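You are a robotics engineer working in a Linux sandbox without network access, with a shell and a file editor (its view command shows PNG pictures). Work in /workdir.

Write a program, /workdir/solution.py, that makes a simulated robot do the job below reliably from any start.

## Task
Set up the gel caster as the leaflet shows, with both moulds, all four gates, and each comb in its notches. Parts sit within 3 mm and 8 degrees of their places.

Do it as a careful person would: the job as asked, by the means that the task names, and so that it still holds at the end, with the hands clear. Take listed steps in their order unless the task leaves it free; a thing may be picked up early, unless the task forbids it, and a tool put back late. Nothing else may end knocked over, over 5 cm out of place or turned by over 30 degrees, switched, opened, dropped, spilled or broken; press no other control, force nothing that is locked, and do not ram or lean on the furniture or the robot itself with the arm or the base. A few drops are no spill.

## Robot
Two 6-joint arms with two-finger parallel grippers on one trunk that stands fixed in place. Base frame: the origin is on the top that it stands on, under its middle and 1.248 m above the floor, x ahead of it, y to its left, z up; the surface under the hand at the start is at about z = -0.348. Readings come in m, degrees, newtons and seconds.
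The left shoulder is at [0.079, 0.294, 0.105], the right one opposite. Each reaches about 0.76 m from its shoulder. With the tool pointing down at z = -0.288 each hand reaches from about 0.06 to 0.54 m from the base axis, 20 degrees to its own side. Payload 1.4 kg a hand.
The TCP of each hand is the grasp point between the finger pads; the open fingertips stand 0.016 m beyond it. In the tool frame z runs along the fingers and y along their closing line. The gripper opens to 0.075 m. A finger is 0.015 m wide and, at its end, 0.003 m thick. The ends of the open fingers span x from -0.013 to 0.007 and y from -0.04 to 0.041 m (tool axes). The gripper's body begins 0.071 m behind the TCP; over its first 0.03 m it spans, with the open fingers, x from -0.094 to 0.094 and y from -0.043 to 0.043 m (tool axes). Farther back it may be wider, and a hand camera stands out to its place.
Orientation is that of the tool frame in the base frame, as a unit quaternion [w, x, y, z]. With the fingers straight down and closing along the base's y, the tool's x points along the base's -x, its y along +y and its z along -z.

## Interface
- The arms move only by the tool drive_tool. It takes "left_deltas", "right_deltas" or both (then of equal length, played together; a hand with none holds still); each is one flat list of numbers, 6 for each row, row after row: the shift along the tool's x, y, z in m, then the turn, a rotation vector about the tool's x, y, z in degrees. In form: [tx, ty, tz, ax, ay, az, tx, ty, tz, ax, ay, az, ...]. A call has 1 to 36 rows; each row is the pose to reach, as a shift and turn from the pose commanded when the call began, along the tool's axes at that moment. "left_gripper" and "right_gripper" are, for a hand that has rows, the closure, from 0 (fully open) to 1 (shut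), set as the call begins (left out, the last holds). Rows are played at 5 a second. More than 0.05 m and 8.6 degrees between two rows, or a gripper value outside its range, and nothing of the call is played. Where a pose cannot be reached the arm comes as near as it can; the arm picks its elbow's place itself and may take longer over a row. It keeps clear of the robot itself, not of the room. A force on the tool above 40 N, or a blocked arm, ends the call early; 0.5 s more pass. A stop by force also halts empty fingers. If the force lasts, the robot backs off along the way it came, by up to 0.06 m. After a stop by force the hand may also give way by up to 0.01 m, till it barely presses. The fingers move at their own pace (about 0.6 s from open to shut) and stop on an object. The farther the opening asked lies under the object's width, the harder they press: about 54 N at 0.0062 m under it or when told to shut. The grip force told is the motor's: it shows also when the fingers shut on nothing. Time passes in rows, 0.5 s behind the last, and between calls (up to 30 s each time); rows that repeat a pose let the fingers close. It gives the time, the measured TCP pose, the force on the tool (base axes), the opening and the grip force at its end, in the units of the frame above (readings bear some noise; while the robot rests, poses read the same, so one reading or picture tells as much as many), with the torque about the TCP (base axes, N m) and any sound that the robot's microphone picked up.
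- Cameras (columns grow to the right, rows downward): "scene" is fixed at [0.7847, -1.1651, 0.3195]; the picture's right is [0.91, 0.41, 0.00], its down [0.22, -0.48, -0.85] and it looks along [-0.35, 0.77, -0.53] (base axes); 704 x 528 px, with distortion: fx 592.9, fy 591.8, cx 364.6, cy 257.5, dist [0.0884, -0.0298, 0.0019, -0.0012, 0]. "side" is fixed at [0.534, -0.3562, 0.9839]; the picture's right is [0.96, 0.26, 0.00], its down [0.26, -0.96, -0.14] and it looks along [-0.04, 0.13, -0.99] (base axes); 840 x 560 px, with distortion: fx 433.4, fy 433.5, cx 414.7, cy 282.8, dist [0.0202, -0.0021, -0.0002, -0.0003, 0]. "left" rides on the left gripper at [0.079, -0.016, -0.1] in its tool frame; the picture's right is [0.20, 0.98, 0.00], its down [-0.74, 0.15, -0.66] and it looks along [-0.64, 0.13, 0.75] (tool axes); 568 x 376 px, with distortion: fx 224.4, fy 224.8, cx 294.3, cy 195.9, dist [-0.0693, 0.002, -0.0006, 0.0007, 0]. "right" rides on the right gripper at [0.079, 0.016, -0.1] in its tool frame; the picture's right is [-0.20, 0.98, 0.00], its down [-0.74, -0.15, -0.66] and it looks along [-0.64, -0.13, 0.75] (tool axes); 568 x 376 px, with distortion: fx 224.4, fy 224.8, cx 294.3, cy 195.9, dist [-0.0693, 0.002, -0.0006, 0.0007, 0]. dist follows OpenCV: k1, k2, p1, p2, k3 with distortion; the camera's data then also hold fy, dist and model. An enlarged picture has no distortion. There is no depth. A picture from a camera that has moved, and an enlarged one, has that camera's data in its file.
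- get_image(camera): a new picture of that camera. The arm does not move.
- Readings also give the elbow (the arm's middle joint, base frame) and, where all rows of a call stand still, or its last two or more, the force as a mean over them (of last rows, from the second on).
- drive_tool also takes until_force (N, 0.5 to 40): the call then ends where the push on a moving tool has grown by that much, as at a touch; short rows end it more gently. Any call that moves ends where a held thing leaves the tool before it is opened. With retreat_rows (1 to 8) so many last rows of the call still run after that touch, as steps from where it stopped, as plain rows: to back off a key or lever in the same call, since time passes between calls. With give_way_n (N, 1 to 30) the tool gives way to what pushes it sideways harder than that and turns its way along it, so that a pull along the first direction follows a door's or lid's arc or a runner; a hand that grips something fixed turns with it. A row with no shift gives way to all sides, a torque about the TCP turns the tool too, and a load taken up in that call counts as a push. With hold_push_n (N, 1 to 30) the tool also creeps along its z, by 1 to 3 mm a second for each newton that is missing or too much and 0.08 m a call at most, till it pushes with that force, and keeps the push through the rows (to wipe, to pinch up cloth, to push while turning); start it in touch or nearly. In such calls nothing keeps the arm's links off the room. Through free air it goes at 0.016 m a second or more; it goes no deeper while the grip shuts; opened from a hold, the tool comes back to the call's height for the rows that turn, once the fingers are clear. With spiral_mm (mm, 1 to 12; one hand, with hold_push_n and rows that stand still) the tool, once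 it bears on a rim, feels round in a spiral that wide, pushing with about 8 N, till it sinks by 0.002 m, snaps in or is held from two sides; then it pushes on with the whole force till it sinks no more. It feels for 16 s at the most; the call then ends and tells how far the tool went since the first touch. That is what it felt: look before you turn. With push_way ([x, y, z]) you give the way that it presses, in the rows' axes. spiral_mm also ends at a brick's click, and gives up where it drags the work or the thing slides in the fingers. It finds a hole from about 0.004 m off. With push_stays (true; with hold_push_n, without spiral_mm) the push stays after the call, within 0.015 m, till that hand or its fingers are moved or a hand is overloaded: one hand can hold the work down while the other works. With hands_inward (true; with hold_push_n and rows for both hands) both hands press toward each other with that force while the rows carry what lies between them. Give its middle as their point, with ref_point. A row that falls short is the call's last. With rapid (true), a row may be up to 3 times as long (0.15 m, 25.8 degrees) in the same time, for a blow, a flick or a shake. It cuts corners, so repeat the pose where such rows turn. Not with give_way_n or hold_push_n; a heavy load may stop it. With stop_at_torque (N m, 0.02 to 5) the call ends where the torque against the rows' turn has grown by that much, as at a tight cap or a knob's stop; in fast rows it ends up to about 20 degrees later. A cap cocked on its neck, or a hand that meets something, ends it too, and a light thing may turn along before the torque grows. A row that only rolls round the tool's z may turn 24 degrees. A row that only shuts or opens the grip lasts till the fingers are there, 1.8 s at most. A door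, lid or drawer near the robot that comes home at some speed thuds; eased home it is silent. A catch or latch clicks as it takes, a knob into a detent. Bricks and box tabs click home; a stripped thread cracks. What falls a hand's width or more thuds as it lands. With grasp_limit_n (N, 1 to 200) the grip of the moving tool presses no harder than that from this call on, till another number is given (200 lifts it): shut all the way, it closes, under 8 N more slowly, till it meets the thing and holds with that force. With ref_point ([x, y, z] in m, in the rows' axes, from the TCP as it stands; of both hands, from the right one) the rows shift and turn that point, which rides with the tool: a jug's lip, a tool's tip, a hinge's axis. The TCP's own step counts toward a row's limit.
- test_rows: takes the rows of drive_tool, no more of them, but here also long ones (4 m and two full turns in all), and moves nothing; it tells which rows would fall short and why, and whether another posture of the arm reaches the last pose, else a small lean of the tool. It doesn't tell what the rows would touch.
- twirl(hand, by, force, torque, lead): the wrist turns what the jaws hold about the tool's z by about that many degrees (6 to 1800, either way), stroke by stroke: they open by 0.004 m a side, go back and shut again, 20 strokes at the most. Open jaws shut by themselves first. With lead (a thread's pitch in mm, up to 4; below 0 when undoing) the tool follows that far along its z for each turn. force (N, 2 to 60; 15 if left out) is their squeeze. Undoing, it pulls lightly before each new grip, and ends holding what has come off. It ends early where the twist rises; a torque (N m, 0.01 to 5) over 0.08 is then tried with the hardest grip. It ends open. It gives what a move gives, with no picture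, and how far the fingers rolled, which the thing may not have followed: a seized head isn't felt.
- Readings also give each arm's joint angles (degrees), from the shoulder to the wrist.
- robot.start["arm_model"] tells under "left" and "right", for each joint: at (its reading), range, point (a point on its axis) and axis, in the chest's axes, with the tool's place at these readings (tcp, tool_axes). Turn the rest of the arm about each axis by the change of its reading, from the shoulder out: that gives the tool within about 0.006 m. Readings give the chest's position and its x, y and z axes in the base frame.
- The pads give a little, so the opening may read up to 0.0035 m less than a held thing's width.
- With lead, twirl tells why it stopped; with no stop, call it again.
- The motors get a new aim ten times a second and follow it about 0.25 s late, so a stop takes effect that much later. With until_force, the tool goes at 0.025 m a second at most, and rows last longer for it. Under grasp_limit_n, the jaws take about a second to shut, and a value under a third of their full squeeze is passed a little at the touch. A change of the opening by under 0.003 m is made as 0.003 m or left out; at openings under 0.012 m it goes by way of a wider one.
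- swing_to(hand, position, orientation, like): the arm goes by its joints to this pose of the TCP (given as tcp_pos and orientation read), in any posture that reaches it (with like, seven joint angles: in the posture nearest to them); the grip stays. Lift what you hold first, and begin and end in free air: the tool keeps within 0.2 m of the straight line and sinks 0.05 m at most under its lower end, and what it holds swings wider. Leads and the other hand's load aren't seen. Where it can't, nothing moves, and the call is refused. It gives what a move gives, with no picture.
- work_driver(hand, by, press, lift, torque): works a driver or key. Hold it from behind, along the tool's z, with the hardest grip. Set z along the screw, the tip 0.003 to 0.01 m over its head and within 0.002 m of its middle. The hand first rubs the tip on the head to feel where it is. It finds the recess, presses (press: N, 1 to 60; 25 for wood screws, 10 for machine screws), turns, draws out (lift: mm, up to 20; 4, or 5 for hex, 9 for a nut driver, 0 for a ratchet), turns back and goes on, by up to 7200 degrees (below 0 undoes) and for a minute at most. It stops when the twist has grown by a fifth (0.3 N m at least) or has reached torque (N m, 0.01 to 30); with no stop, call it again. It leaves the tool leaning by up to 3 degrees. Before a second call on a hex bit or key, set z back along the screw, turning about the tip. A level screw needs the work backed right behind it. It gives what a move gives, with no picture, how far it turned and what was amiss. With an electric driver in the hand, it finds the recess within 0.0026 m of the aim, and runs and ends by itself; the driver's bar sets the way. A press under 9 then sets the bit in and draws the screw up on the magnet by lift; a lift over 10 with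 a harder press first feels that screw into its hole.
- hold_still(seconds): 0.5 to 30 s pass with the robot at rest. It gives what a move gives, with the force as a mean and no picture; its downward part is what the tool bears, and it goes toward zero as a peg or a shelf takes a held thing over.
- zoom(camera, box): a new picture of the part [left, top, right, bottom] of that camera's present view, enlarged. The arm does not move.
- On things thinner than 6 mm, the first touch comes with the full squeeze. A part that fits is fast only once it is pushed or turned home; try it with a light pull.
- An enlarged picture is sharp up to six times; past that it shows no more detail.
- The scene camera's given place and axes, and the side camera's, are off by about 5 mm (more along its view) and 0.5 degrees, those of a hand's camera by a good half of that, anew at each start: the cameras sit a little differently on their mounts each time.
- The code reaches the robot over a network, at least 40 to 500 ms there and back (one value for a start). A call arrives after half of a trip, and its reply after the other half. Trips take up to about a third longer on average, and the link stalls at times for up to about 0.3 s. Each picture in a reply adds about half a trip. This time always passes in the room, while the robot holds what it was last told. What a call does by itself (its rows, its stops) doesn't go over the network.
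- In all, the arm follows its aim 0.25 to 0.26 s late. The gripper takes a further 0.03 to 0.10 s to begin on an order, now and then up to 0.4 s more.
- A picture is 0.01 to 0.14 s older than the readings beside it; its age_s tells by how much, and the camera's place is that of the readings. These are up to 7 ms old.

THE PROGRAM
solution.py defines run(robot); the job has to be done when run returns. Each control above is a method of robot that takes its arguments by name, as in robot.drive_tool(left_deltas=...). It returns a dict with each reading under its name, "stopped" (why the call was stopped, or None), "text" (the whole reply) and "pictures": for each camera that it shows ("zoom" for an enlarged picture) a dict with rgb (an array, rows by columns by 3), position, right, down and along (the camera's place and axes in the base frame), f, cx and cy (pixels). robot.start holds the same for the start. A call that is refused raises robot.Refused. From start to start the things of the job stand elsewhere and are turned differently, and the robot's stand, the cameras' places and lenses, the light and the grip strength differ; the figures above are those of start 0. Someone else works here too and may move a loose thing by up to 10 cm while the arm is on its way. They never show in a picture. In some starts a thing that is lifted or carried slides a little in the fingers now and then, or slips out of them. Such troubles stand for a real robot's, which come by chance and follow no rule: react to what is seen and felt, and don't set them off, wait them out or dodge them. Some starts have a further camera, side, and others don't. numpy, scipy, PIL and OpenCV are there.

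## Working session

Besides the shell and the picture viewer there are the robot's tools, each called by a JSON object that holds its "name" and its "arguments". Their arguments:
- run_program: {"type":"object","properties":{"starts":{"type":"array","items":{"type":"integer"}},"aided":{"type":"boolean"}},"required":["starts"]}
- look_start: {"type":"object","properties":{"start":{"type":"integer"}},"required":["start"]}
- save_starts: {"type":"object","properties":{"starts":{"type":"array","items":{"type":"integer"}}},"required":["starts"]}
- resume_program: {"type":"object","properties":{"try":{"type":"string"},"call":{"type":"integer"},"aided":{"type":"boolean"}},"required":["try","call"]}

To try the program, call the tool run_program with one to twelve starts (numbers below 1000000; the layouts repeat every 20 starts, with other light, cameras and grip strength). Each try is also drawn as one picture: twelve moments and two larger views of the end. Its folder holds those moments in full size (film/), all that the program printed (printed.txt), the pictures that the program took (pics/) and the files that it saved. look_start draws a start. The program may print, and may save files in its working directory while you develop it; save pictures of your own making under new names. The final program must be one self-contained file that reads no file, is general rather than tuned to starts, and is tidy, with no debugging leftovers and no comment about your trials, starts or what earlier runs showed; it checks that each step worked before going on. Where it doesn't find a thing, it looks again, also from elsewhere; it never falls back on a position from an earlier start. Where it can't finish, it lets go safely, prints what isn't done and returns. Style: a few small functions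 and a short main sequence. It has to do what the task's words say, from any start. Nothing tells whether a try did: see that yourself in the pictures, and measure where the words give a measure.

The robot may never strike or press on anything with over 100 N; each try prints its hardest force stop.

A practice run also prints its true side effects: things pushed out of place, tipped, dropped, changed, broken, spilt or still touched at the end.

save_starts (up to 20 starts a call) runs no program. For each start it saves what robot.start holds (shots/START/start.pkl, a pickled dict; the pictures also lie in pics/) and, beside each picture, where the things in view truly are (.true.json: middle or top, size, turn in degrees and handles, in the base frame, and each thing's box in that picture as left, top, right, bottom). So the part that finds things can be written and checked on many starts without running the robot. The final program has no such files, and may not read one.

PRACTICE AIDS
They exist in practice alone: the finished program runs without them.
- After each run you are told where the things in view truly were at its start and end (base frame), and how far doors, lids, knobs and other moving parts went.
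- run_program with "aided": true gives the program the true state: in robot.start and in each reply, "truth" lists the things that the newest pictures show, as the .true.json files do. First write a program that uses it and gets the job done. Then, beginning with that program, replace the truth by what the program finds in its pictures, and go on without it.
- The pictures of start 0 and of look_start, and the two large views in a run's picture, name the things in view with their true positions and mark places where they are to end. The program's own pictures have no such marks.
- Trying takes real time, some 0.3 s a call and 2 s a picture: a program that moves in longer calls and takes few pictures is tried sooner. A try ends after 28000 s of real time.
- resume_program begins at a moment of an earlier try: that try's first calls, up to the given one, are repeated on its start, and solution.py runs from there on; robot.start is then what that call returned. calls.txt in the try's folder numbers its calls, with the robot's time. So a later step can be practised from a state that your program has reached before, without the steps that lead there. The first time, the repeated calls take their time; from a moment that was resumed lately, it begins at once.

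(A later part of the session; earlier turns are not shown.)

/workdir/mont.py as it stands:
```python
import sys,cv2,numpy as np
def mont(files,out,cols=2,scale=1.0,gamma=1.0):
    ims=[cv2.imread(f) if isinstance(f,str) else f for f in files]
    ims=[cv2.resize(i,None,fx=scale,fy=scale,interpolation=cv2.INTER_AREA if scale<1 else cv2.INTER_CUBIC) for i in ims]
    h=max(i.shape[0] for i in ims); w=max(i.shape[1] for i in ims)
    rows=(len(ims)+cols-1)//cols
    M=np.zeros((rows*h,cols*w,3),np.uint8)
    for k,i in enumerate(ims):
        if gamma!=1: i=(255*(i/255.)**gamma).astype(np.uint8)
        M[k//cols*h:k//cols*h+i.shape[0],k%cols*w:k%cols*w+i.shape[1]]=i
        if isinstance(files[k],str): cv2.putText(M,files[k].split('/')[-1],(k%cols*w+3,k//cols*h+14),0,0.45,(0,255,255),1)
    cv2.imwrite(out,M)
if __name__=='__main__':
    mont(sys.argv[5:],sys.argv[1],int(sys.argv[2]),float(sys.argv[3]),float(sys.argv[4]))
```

View /workdir/v/a.png

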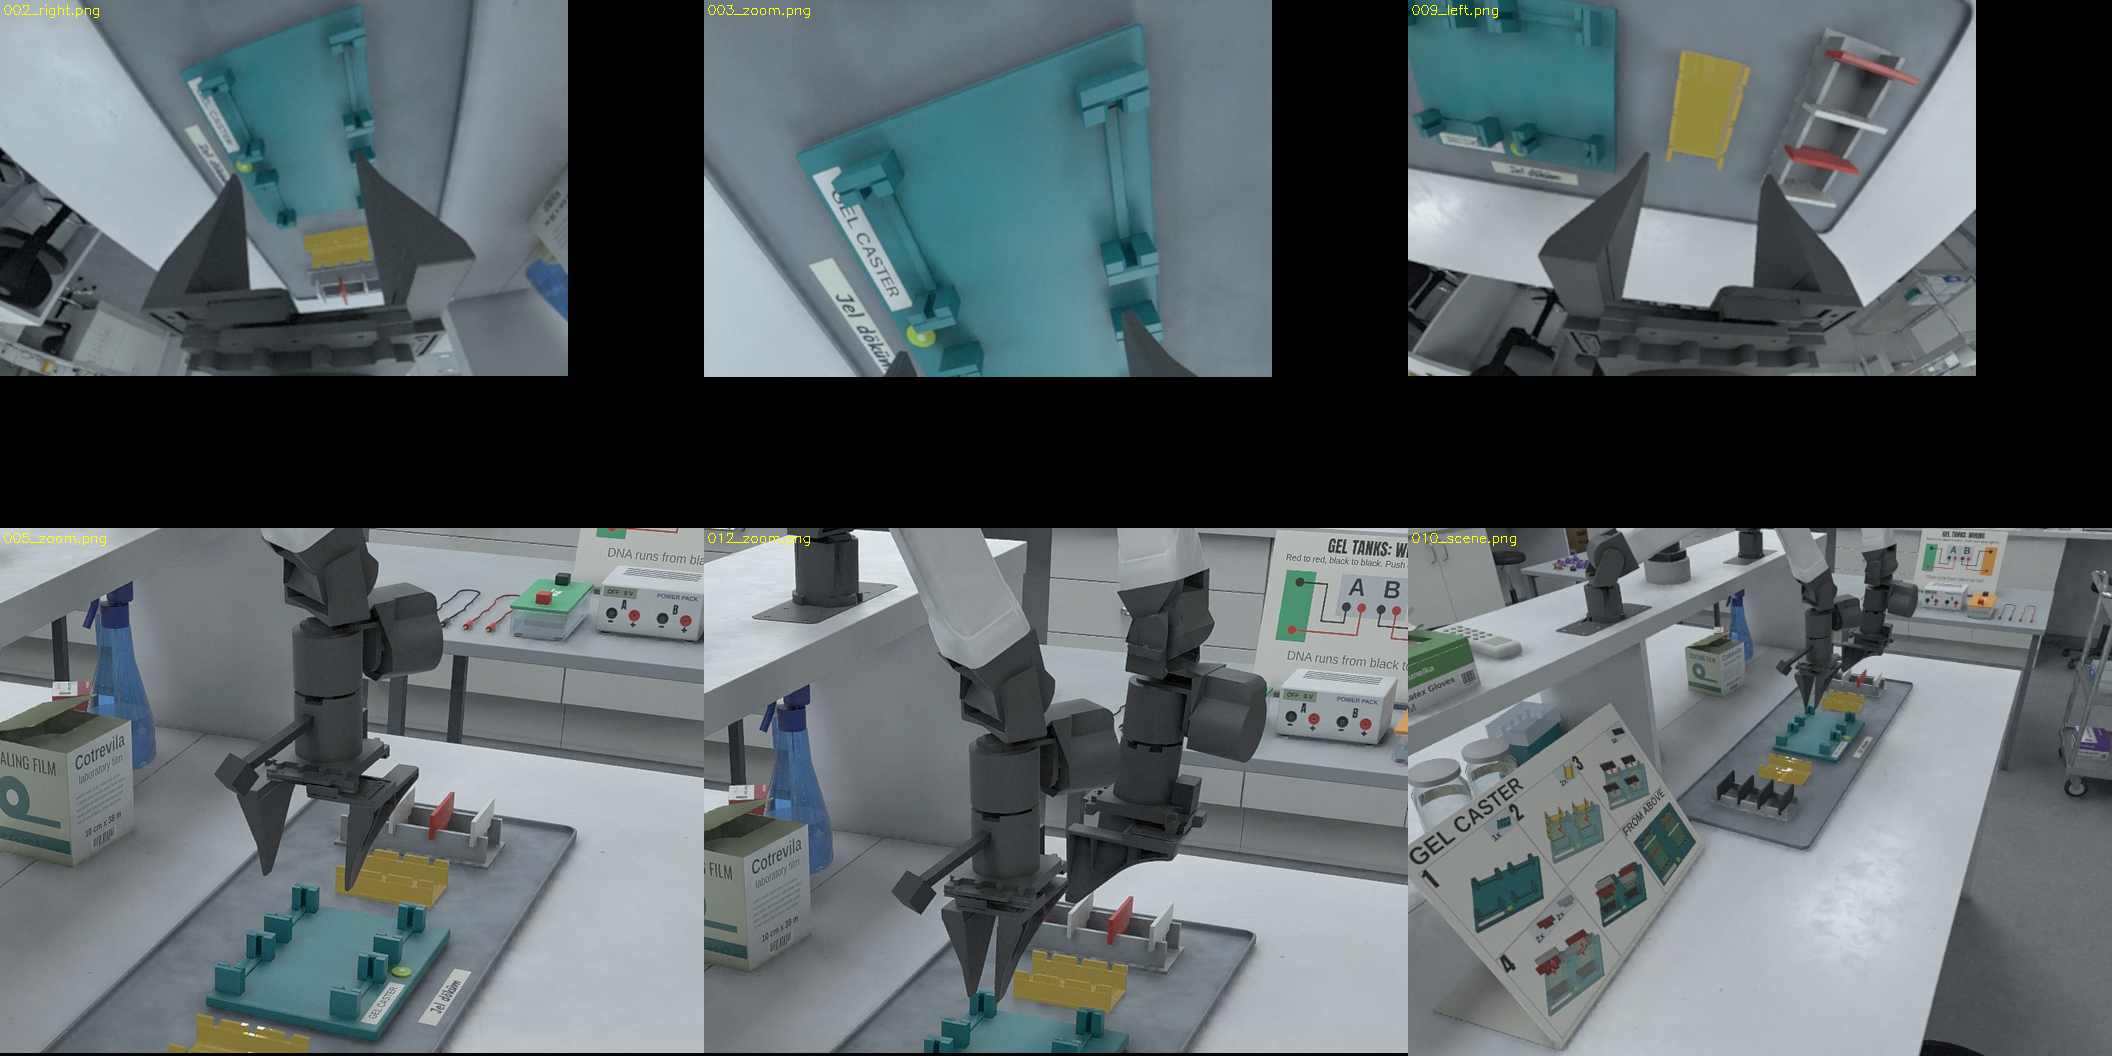

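```bash
cd /workdir; cat > dev.py <<'EOF'
import numpy as np, pickle, os, sys, time, cv2, json
from scipy.spatial.transform import Rotation as Rot
np.set_printoptions(precision=4,suppress=True,linewidth=160)
def quat(R):
    q=Rot.from_matrix(R).as_quat(); return [float(q[3]),float(q[0]),float(q[1]),float(q[2])]
def qmat(q): return Rot.from_quat([q[1],q[2],q[3],q[0]]).as_matrix()
def tool(yaw,lean=0,roll=0):
    R0=np.diag([-1.,1,-1])
    return Rot.from_euler('z',yaw,degrees=True).as_matrix()@R0@Rot.from_euler('y',lean,degrees=True).as_matrix()@Rot.from_euler('x',roll,degrees=True).as_matrix()
def camR(p):
    R=np.array([p['right'],p['down'],p['along']]).T
    u,_,v=np.linalg.svd(R); return u@v
def proj(p,X):
    X=np.atleast_2d(X); c=(X-np.array(p['position']))@camR(p)
    x=c[:,:2]/c[:,2:]
    if 'dist' in p:
        k1,k2,p1,p2,k3=p['dist']; r2=(x**2).sum(1)
        a,b=x.T; g=1+k1*r2+k2*r2**2+k3*r2**3
        x=np.c_[a*g+2*p1*a*b+p2*(r2+2*a*a),b*g+p1*(r2+2*b*b)+2*p2*a*b]
    return x*[p['f'],p.get('fy',p['f'])]+[p['cx'],p['cy']]
def loadpic(path):
    p=json.load(open(path.replace('.png','.json'))); p['rgb']=cv2.imread(path)[:,:,::-1].copy(); return p
def zoom_at(robot,cam,full,X,times):
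    h,w=full['rgb'].shape[:2]; u,v=proj(full,X)[0]; a,b=w/times/2,h/times/2
    u=np.clip(u,a,w-a); v=np.clip(v,b,h-b)
    return robot.zoom(camera=cam,box=[int(u-a),int(v-b),int(u+a),int(v+b)])['pictures']['zoom']
EOF
cat > solution.py <<'EOF'
import sys; sys.path.insert(0,'/workdir')
from dev import *
def run(robot):
    log=[]
    def look(hand,target,yaw,lean,dist,times,offs=[(0,0,0)]):
        R=tool(yaw,lean); cam=np.array([0.079,0.016 if hand=='right' else -0.016,-0.1])
        d=np.array([-0.25,0,0.97])
        p=np.array(target)-R@(cam+d*dist)
        try: robot.swing_to(hand=hand,position=list(map(float,p)),orientation=quat(R))
        except robot.Refused as e: print('refused',hand,target,yaw,lean,e); return
        r=robot.hold_still(seconds=1)
        full=robot.get_image(camera=hand)['pictures'][hand]
        print(hand,p,r[hand+'_tcp_pos'],r[hand+'_joint angles'])
        for o in offs: zoom_at(robot,hand,full,np.array(target)+o,times)
    look('right',[0.353,-0.155,-0.33],0,0,0.16,2.2)
    look('right',[0.353,-0.155,-0.33],90,0,0.16,2.2)
    look('right',[0.343,-0.28,-0.32],0,0,0.17,2)
    look('right',[0.343,-0.28,-0.32],80,0,0.17,2)
    look('right',[0.30,-0.01,-0.32],0,0,0.16,4,[(0,-0.035,0),(0,0.035,0)])
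    look('right',[0.353,-0.045,-0.32],90,0,0.16,4,[(-0.052,0,0),(0.052,0,0)])
    robot.swing_to(hand='right',position=[0.33,-0.25,-0.1],orientation=quat(tool(0)))
    look('left',[0.343,0.36,-0.32],0,0,0.17,2)
    look('left',[0.343,0.36,-0.32],-80,0,0.17,2)
    look('left',[0.41,0.125,-0.32],-90,0,0.16,4)
    look('left',[0.353,0.125,-0.32],-90,0,0.2,1.5)
EOF
```

```text
(no output)
```

{"name": "run_program", "arguments": {"starts": [0]}}

```text
start 0: the program ran to its end; ended at 40 s after 43 calls; force stops 0; side effects: none; picture: runs/005_start0/film.png
truly, at the start (base frame, m): gel mould middle [0.353, -0.155, -0.329], turned 90.0 degrees; casting gate middle [0.409, -0.28, -0.316], turned 90.0 degrees; coarse comb middle [0.409, 0.36, -0.315], turned 90.0 degrees; casting gate middle [0.365, -0.28, -0.316], turned 90.0 degrees; fine comb middle [0.365, 0.36, -0.315], turned 90.0 degrees; gel mould middle [0.353, 0.235, -0.329], turned 90.0 degrees; casting gate middle [0.321, -0.28, -0.316], turned 90.0 degrees; fine comb middle [0.277, 0.36, -0.315], turned 90.0 degrees; casting gate middle [0.277, -0.28, -0.316], turned 90.0 degrees; coarse comb middle [0.321, 0.36, -0.315], turned 90.0 degrees
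truly, at the end (base frame, m): gel mould middle [0.353, -0.155, -0.329], turned 90.0 degrees; casting gate middle [0.409, -0.28, -0.316], turned 90.0 degrees; coarse comb middle [0.409, 0.36, -0.315], turned 90.0 degrees; casting gate middle [0.365, -0.28, -0.316], turned 90.0 degrees; fine comb middle [0.365, 0.36, -0.315], turned 90.0 degrees; gel mould middle [0.353, 0.235, -0.329], turned 90.0 degrees; casting gate middle [0.321, -0.28, -0.316], turned 90.0 degrees; fine comb middle [0.277, 0.36, -0.315], turned 90.0 degrees; casting gate middle [0.277, -0.28, -0.316], turned 90.0 degrees; coarse comb middle [0.321, 0.36, -0.315], turned 90.0 degrees; gel caster middle [0.362, 0.04, -0.325], turned 90.0 degrees; gel kit tray middle [0.343, 0.04, -0.342], turned 90.0 degrees; gate holder middle [0.343, -0.28, -0.334], turned 90.0 degrees; comb holder middle [0.343, 0.36, -0.328], turned 90.0 degrees; foil cap middle [0.035, -0.225, -0.182], turned -85.0 degrees; conical flask middle [0.035, -0.225, -0.26], turned -85.0 degrees
right [ 0.392  -0.171  -0.2748] [0.3921, -0.1705, -0.2731] [18.9, 72.3, 0.0, 91.3, 16.5, 89.8, 19.5]
right [ 0.369  -0.116  -0.2748] [0.365, -0.1173, -0.2767] [36.5, 71.5, 0.0, 95.5, 13.7, 89.7, -52.9]
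right [ 0.3795 -0.296  -0.2551] [0.3758, -0.2979, -0.2564] [0.5, 65.6, 0.0, 104.2, 10.8, 90.2, 0.1]
right [ 0.3651 -0.2468 -0.2551] [0.3614, -0.2477, -0.2568] [17.2, 62.9, 0.0, 114.5, 3.2, 90.0, -62.1]
right [ 0.339  -0.026  -0.2648] [0.3399, -0.0246, -0.2631] [40.3, 73.5, 0.0, 83.8, 22.2, 89.8, 39.7]
right [ 0.369  -0.006  -0.2648] [0.3695, -0.0043, -0.2636] [47.6, 79.2, 0.0, 69.4, 31.1, 89.8, -41.8]
left [ 0.3795  0.376  -0.2551] [0.3801, 0.3754, -0.2538] [-11.8, 65.9, 0.0, 101.7, 12.5, 89.9, -11.4]
left [ 0.3651  0.3268 -0.2551] [0.3619, 0.3264, -0.2569] [3.0, 62.1, 0.0, 117.9, 0.7, 89.8, -76.6]
left [ 0.426   0.086  -0.2648] [0.4276, 0.0843, -0.2634] [35.2, 77.3, 0.0, 74.0, 28.3, 89.9, -55.2]
left [ 0.369  0.096 -0.226] [0.3667, 0.097, -0.2278] [38.8, 63.6, 0.0, 96.6, 20.4, 89.9, -51.6]
```

```bash
cd /workdir; python3 mont.py v/a.png 3 1 0.75 runs/005_start0/pics/*zoom.png
```

```text
(no output)
```

View /workdir/v/a.png

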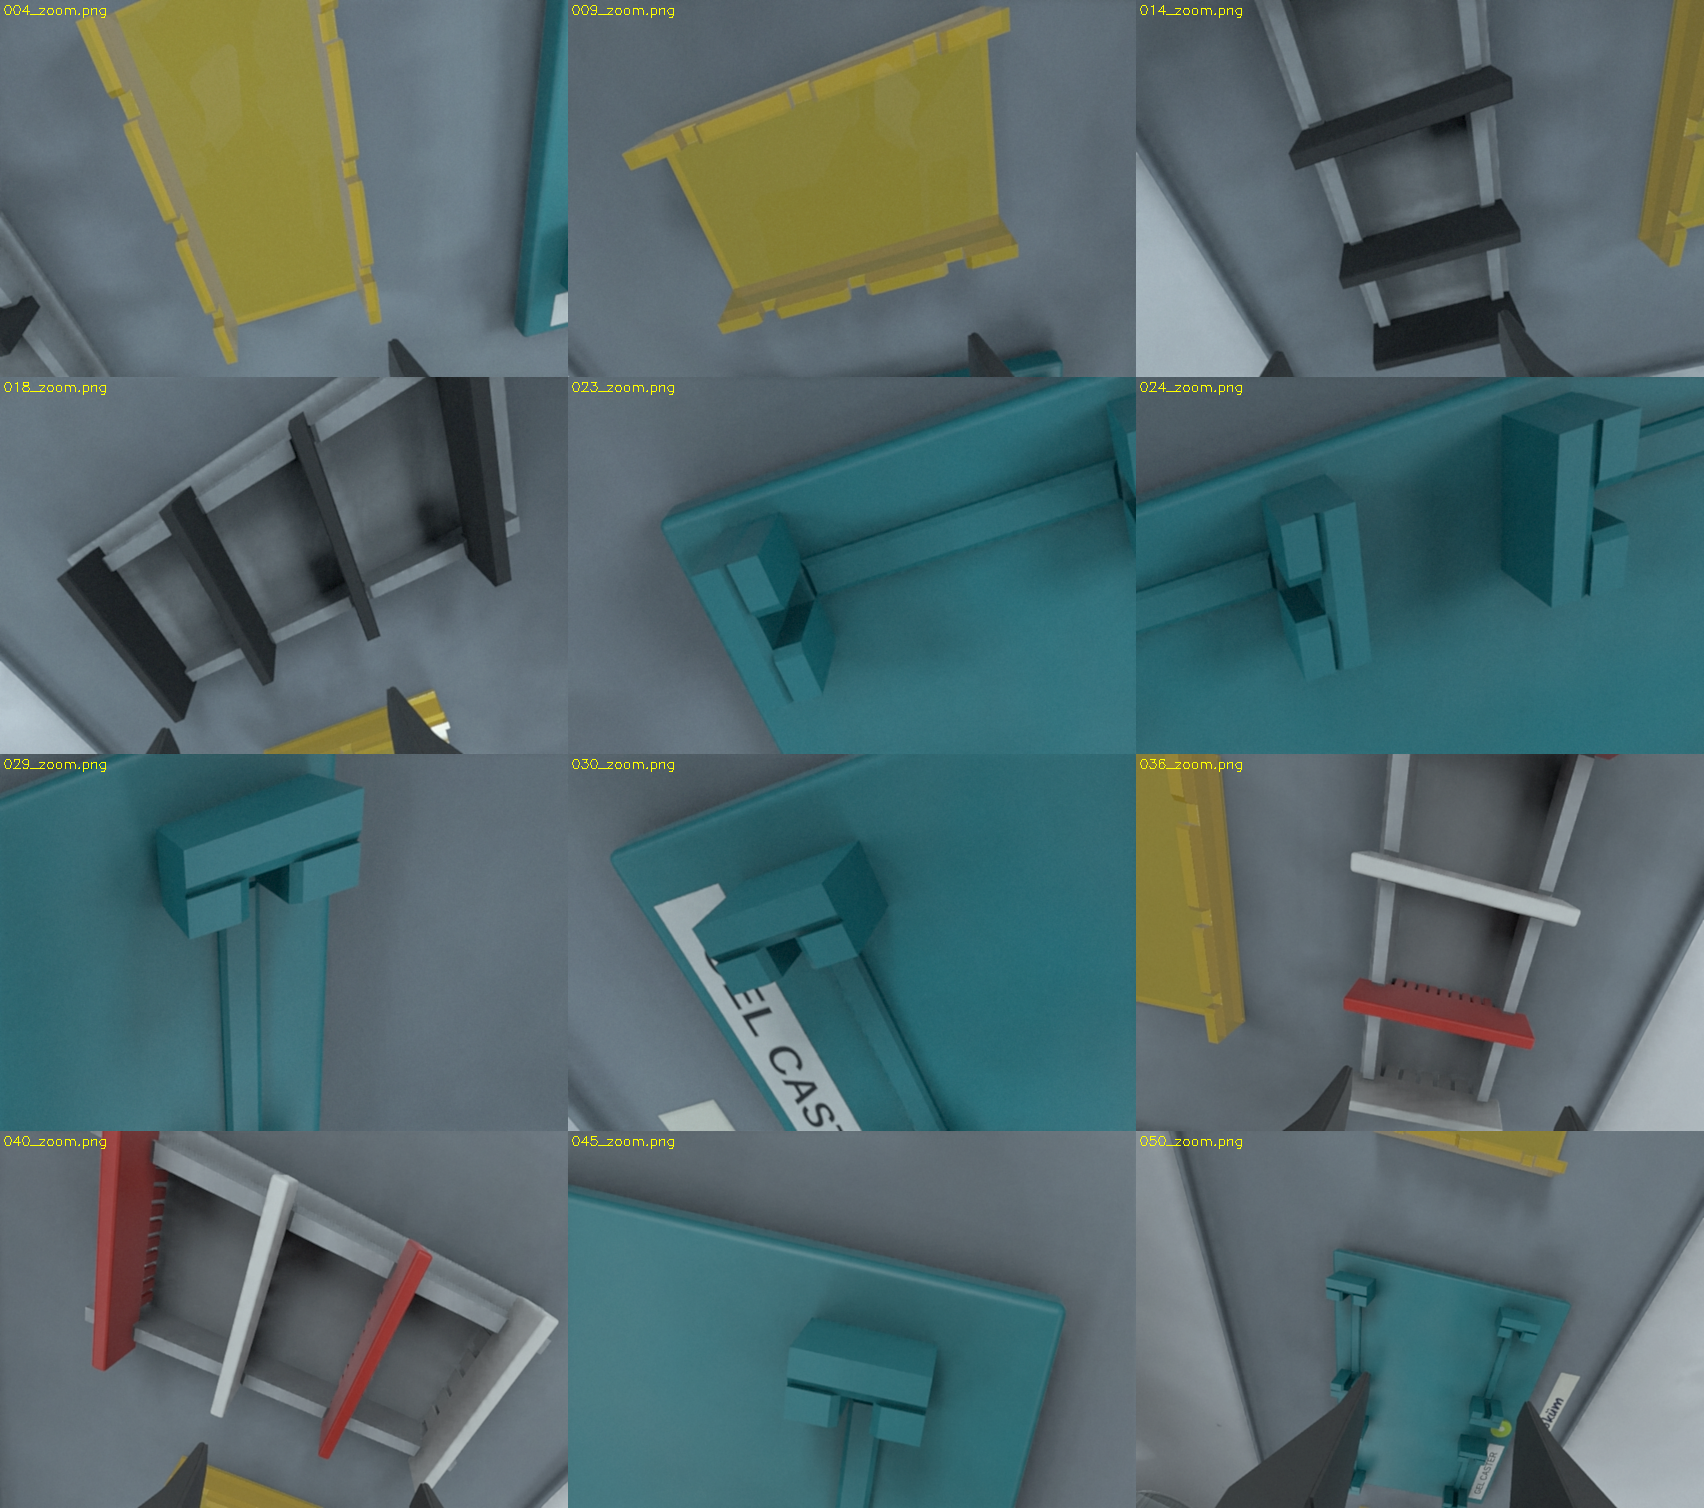

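```bash
cd /workdir; cat > solution.py <<'EOF'
import sys; sys.path.insert(0,'/workdir')
from dev import *
def run(robot):
    st=robot.start; T={}
    for t in st['truth']: T.setdefault(t['name'],[]).append(t['centre'])
    m=np.array(T['gel mould']); c=m.mean(0); g=np.mean(T['casting gate'],0); cb=np.mean(T['fine comb']+T['coarse comb'],0)
    for h,s in (('left',1),('right',-1)):
        robot.swing_to(hand=h,position=[0.25,0.42*s,0.25],orientation=quat(tool(0)))
    for cam in ('scene','side'):
        full=st['pictures'][cam]
        for X in [c+[0,-0.05,0],c+[0,0.05,0],m[0],m[1],g,cb]:
            d=np.linalg.norm(X-full['position']); 
            zoom_at(robot,cam,full,X,min(7,full['rgb'].shape[1]/full['f']*d/0.19))
EOF
```

```text
(no output)
```

{"name": "run_program", "arguments": {"starts": [2,10,15], "aided": true}}

```text
start 2: the program crashed; ended at 0 s after 1 calls; force stops 0; side effects: none; picture: runs/006_start2/film.png
truly, at the start (base frame, m): gel mould middle [0.353, -0.105, -0.329], turned 90.0 degrees; casting gate middle [0.409, -0.23, -0.316], turned 90.0 degrees; coarse comb middle [0.409, 0.41, -0.315], turned 90.0 degrees; casting gate middle [0.365, -0.23, -0.316], turned 90.0 degrees; fine comb middle [0.365, 0.41, -0.315], turned 90.0 degrees; gel mould middle [0.353, 0.285, -0.329], turned 90.0 degrees; casting gate middle [0.321, -0.23, -0.316], turned 90.0 degrees; fine comb middle [0.277, 0.41, -0.315], turned 90.0 degrees; casting gate middle [0.277, -0.23, -0.316], turned 90.0 degrees; coarse comb middle [0.321, 0.41, -0.315], turned 90.0 degrees; foil cap middle [0.035, -0.175, -0.182], turned -85.0 degrees
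truly, at the end (base frame, m): gel mould middle [0.353, -0.105, -0.329], turned 90.0 degrees; casting gate middle [0.409, -0.23, -0.316], turned 90.0 degrees; coarse comb middle [0.409, 0.41, -0.315], turned 90.0 degrees; casting gate middle [0.365, -0.23, -0.316], turned 90.0 degrees; fine comb middle [0.365, 0.41, -0.315], turned 90.0 degrees; gel mould middle [0.353, 0.285, -0.329], turned 90.0 degrees; casting gate middle [0.321, -0.23, -0.316], turned 90.0 degrees; fine comb middle [0.277, 0.41, -0.315], turned 90.0 degrees; casting gate middle [0.277, -0.23, -0.316], turned 90.0 degrees; coarse comb middle [0.321, 0.41, -0.315], turned 90.0 degrees; foil cap middle [0.035, -0.175, -0.182], turned -85.0 degrees
Traceback (most recent call last):
  File "solution.py", line 8, in run
    robot.swing_to(hand=h,position=[0.25,0.42*s,0.25],orientation=quat(tool(0)))
    ~~~~~~~~~~~~~~^^^^^^^^^^^^^^^^^^^^^^^^^^^^^^^^^^^^^^^^^^^^^^^^^^^^^^^^^^^^^^
Refused: it found no way there; nothing moved

start 10: the program crashed; ended at 0 s after 1 calls; force stops 0; side effects: none; picture: runs/006_start10/film.png
truly, at the start (base frame, m): gel mould middle [0.353, -0.155, -0.329], turned 90.0 degrees; casting gate middle [0.409, -0.28, -0.316], turned 90.0 degrees; coarse comb middle [0.409, 0.36, -0.315], turned 90.0 degrees; casting gate middle [0.365, -0.28, -0.316], turned 90.0 degrees; fine comb middle [0.365, 0.36, -0.315], turned 90.0 degrees; gel mould middle [0.353, 0.235, -0.329], turned 90.0 degrees; casting gate middle [0.321, -0.28, -0.316], turned 90.0 degrees; fine comb middle [0.277, 0.36, -0.315], turned 90.0 degrees; casting gate middle [0.277, -0.28, -0.316], turned 90.0 degrees; coarse comb middle [0.321, 0.36, -0.315], turned 90.0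 degrees; foil cap middle [0.035, -0.225, -0.182], turned -85.0 degrees
truly, at the end (base frame, m): gel mould middle [0.353, -0.155, -0.329], turned 90.0 degrees; casting gate middle [0.409, -0.28, -0.316], turned 90.0 degrees; coarse comb middle [0.409, 0.36, -0.315], turned 90.0 degrees; casting gate middle [0.365, -0.28, -0.316], turned 90.0 degrees; fine comb middle [0.365, 0.36, -0.315], turned 90.0 degrees; gel mould middle [0.353, 0.235, -0.329], turned 90.0 degrees; casting gate middle [0.321, -0.28, -0.316], turned 90.0 degrees; fine comb middle [0.277, 0.36, -0.315], turned 90.0 degrees; casting gate middle [0.277, -0.28, -0.316], turned 90.0 degrees; coarse comb middle [0.321, 0.36, -0.315], turned 90.0 degrees; foil cap middle [0.035, -0.225, -0.182], turned -85.0 degrees
Traceback (most recent call last):
  File "solution.py", line 8, in run
    robot.swing_to(hand=h,position=[0.25,0.42*s,0.25],orientation=quat(tool(0)))
    ~~~~~~~~~~~~~~^^^^^^^^^^^^^^^^^^^^^^^^^^^^^^^^^^^^^^^^^^^^^^^^^^^^^^^^^^^^^^
Refused: it found no way there; nothing moved

start 15: the program crashed; ended at 0 s after 1 calls; force stops 0; side effects: none; picture: runs/006_start15/film.png
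truly, at the start (base frame, m): gel mould middle [0.353, -0.155, -0.329], turned 90.0 degrees; casting gate middle [0.409, -0.28, -0.316], turned 90.0 degrees; coarse comb middle [0.409, 0.36, -0.315], turned 90.0 degrees; casting gate middle [0.365, -0.28, -0.316], turned 90.0 degrees; fine comb middle [0.365, 0.36, -0.315], turned 90.0 degrees; gel mould middle [0.353, 0.235, -0.329], turned 90.0 degrees; casting gate middle [0.321, -0.28, -0.316], turned 90.0 degrees; fine comb middle [0.277, 0.36, -0.315], turned 90.0 degrees; casting gate middle [0.277, -0.28, -0.316], turned 90.0 degrees; coarse comb middle [0.321, 0.36, -0.315], turned 90.0 degrees; foil cap middle [0.035, -0.225, -0.182], turned -85.0 degrees
truly, at the end (base frame, m): gel mould middle [0.353, -0.155, -0.329], turned 90.0 degrees; casting gate middle [0.409, -0.28, -0.316], turned 90.0 degrees; coarse comb middle [0.409, 0.36, -0.315], turned 90.0 degrees; casting gate middle [0.365, -0.28, -0.316], turned 90.0 degrees; fine comb middle [0.365, 0.36, -0.315], turned 90.0 degrees; gel mould middle [0.353, 0.235, -0.329], turned 90.0 degrees; casting gate middle [0.321, -0.28, -0.316], turned 90.0 degrees; fine comb middle [0.277, 0.36, -0.315], turned 90.0 degrees; casting gate middle [0.277, -0.28, -0.316], turned 90.0 degrees; coarse comb middle [0.321, 0.36, -0.315], turned 90.0 degrees; foil cap middle [0.035, -0.225, -0.182], turned -85.0 degrees
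Traceback (most recent call last):
  File "solution.py", line 8, in run
    robot.swing_to(hand=h,position=[0.25,0.42*s,0.25],orientation=quat(tool(0)))
    ~~~~~~~~~~~~~~^^^^^^^^^^^^^^^^^^^^^^^^^^^^^^^^^^^^^^^^^^^^^^^^^^^^^^^^^^^^^^
Refused: it found no way there; nothing moved
```

```bash
cd /workdir; ls runs; python3 mont.py v/a.png 3 1 0.7 $(ls runs/*start2/pics/*zoom.png | head -6) $(ls runs/*start15/pics/*zoom.png | head -6| sed -n '1p;4p;6p')
```

```text
002_start4
003_start0
004_start0
005_start0
006_start10
006_start15
006_start2ls: cannot access 'runs/*start2/pics/*zoom.png': No such file or directory
ls: cannot access 'runs/*start15/pics/*zoom.png': No such file or directory
Traceback (most recent call last):
  File "/workdir/mont.py", line 14, in <module>
    mont(sys.argv[5:],sys.argv[1],int(sys.argv[2]),float(sys.argv[3]),float(sys.argv[4]))
    ~~~~^^^^^^^^^^^^^^^^^^^^^^^^^^^^^^^^^^^^^^^^^^^^^^^^^^^^^^^^^^^^^^^^^^^^^^^^^^^^^^^^^
  File "/workdir/mont.py", line 5, in mont
    h=max(i.shape[0] for i in ims); w=max(i.shape[1] for i in ims)
ValueError: max() iterable argument is empty
```

```bash
cd /workdir; sed -i '/for h,s in/d;/swing_to/d' solution.py
```

```text
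(no output)
```

{"name": "run_program", "arguments": {"starts": [2,15], "aided": true}}

```text
start 2: the program ran to its end; ended at 3 s after 12 calls; force stops 0; side effects: none; picture: runs/007_start2/film.png
truly, at the start (base frame, m): gel mould middle [0.353, -0.105, -0.329], turned 90.0 degrees; casting gate middle [0.409, -0.23, -0.316], turned 90.0 degrees; coarse comb middle [0.409, 0.41, -0.315], turned 90.0 degrees; casting gate middle [0.365, -0.23, -0.316], turned 90.0 degrees; fine comb middle [0.365, 0.41, -0.315], turned 90.0 degrees; gel mould middle [0.353, 0.285, -0.329], turned 90.0 degrees; casting gate middle [0.321, -0.23, -0.316], turned 90.0 degrees; fine comb middle [0.277, 0.41, -0.315], turned 90.0 degrees; casting gate middle [0.277, -0.23, -0.316], turned 90.0 degrees; coarse comb middle [0.321, 0.41, -0.315], turned 90.0 degrees; foil cap middle [0.035, -0.175, -0.182], turned -85.0 degrees
truly, at the end (base frame, m): gel mould middle [0.353, -0.105, -0.329], turned 90.0 degrees; casting gate middle [0.409, -0.23, -0.316], turned 90.0 degrees; coarse comb middle [0.409, 0.41, -0.315], turned 90.0 degrees; casting gate middle [0.365, -0.23, -0.316], turned 90.0 degrees; fine comb middle [0.365, 0.41, -0.315], turned 90.0 degrees; gel mould middle [0.353, 0.285, -0.329], turned 90.0 degrees; casting gate middle [0.321, -0.23, -0.316], turned 90.0 degrees; fine comb middle [0.277, 0.41, -0.315], turned 90.0 degrees; casting gate middle [0.277, -0.23, -0.316], turned 90.0 degrees; coarse comb middle [0.321, 0.41, -0.315], turned 90.0 degrees; foil cap middle [0.035, -0.175, -0.182], turned -85.0 degrees

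start 15: the program ran to its end; ended at 1 s after 12 calls; force stops 0; side effects: none; picture: runs/007_start15/film.png
truly, at the start (base frame, m): gel mould middle [0.353, -0.155, -0.329], turned 90.0 degrees; casting gate middle [0.409, -0.28, -0.316], turned 90.0 degrees; coarse comb middle [0.409, 0.36, -0.315], turned 90.0 degrees; casting gate middle [0.365, -0.28, -0.316], turned 90.0 degrees; fine comb middle [0.365, 0.36, -0.315], turned 90.0 degrees; gel mould middle [0.353, 0.235, -0.329], turned 90.0 degrees; casting gate middle [0.321, -0.28, -0.316], turned 90.0 degrees; fine comb middle [0.277, 0.36, -0.315], turned 90.0 degrees; casting gate middle [0.277, -0.28, -0.316], turned 90.0 degrees; coarse comb middle [0.321, 0.36, -0.315], turned 90.0 degrees; foil cap middle [0.035, -0.225, -0.182], turned -85.0 degrees
truly, at the end (base frame, m): gel mould middle [0.353, -0.155, -0.329], turned 90.0 degrees; casting gate middle [0.409, -0.28, -0.316], turned 90.0 degrees; coarse comb middle [0.409, 0.36, -0.315], turned 90.0 degrees; casting gate middle [0.365, -0.28, -0.316], turned 90.0 degrees; fine comb middle [0.365, 0.36, -0.315], turned 90.0 degrees; gel mould middle [0.353, 0.235, -0.329], turned 90.0 degrees; casting gate middle [0.321, -0.28, -0.316], turned 90.0 degrees; fine comb middle [0.277, 0.36, -0.315], turned 90.0 degrees; casting gate middle [0.277, -0.28, -0.316], turned 90.0 degrees; coarse comb middle [0.321, 0.36, -0.315], turned 90.0 degrees; foil cap middle [0.035, -0.225, -0.182], turned -85.0 degrees
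```

```bash
cd /workdir; python3 mont.py v/a.png 3 1 0.7 $(ls runs/007*start2/pics/*zoom.png | head -6) $(ls runs/007*start15/pics/*zoom.png | head -6| sed -n '1p;4p;6p')
```

```text
(no output)
```

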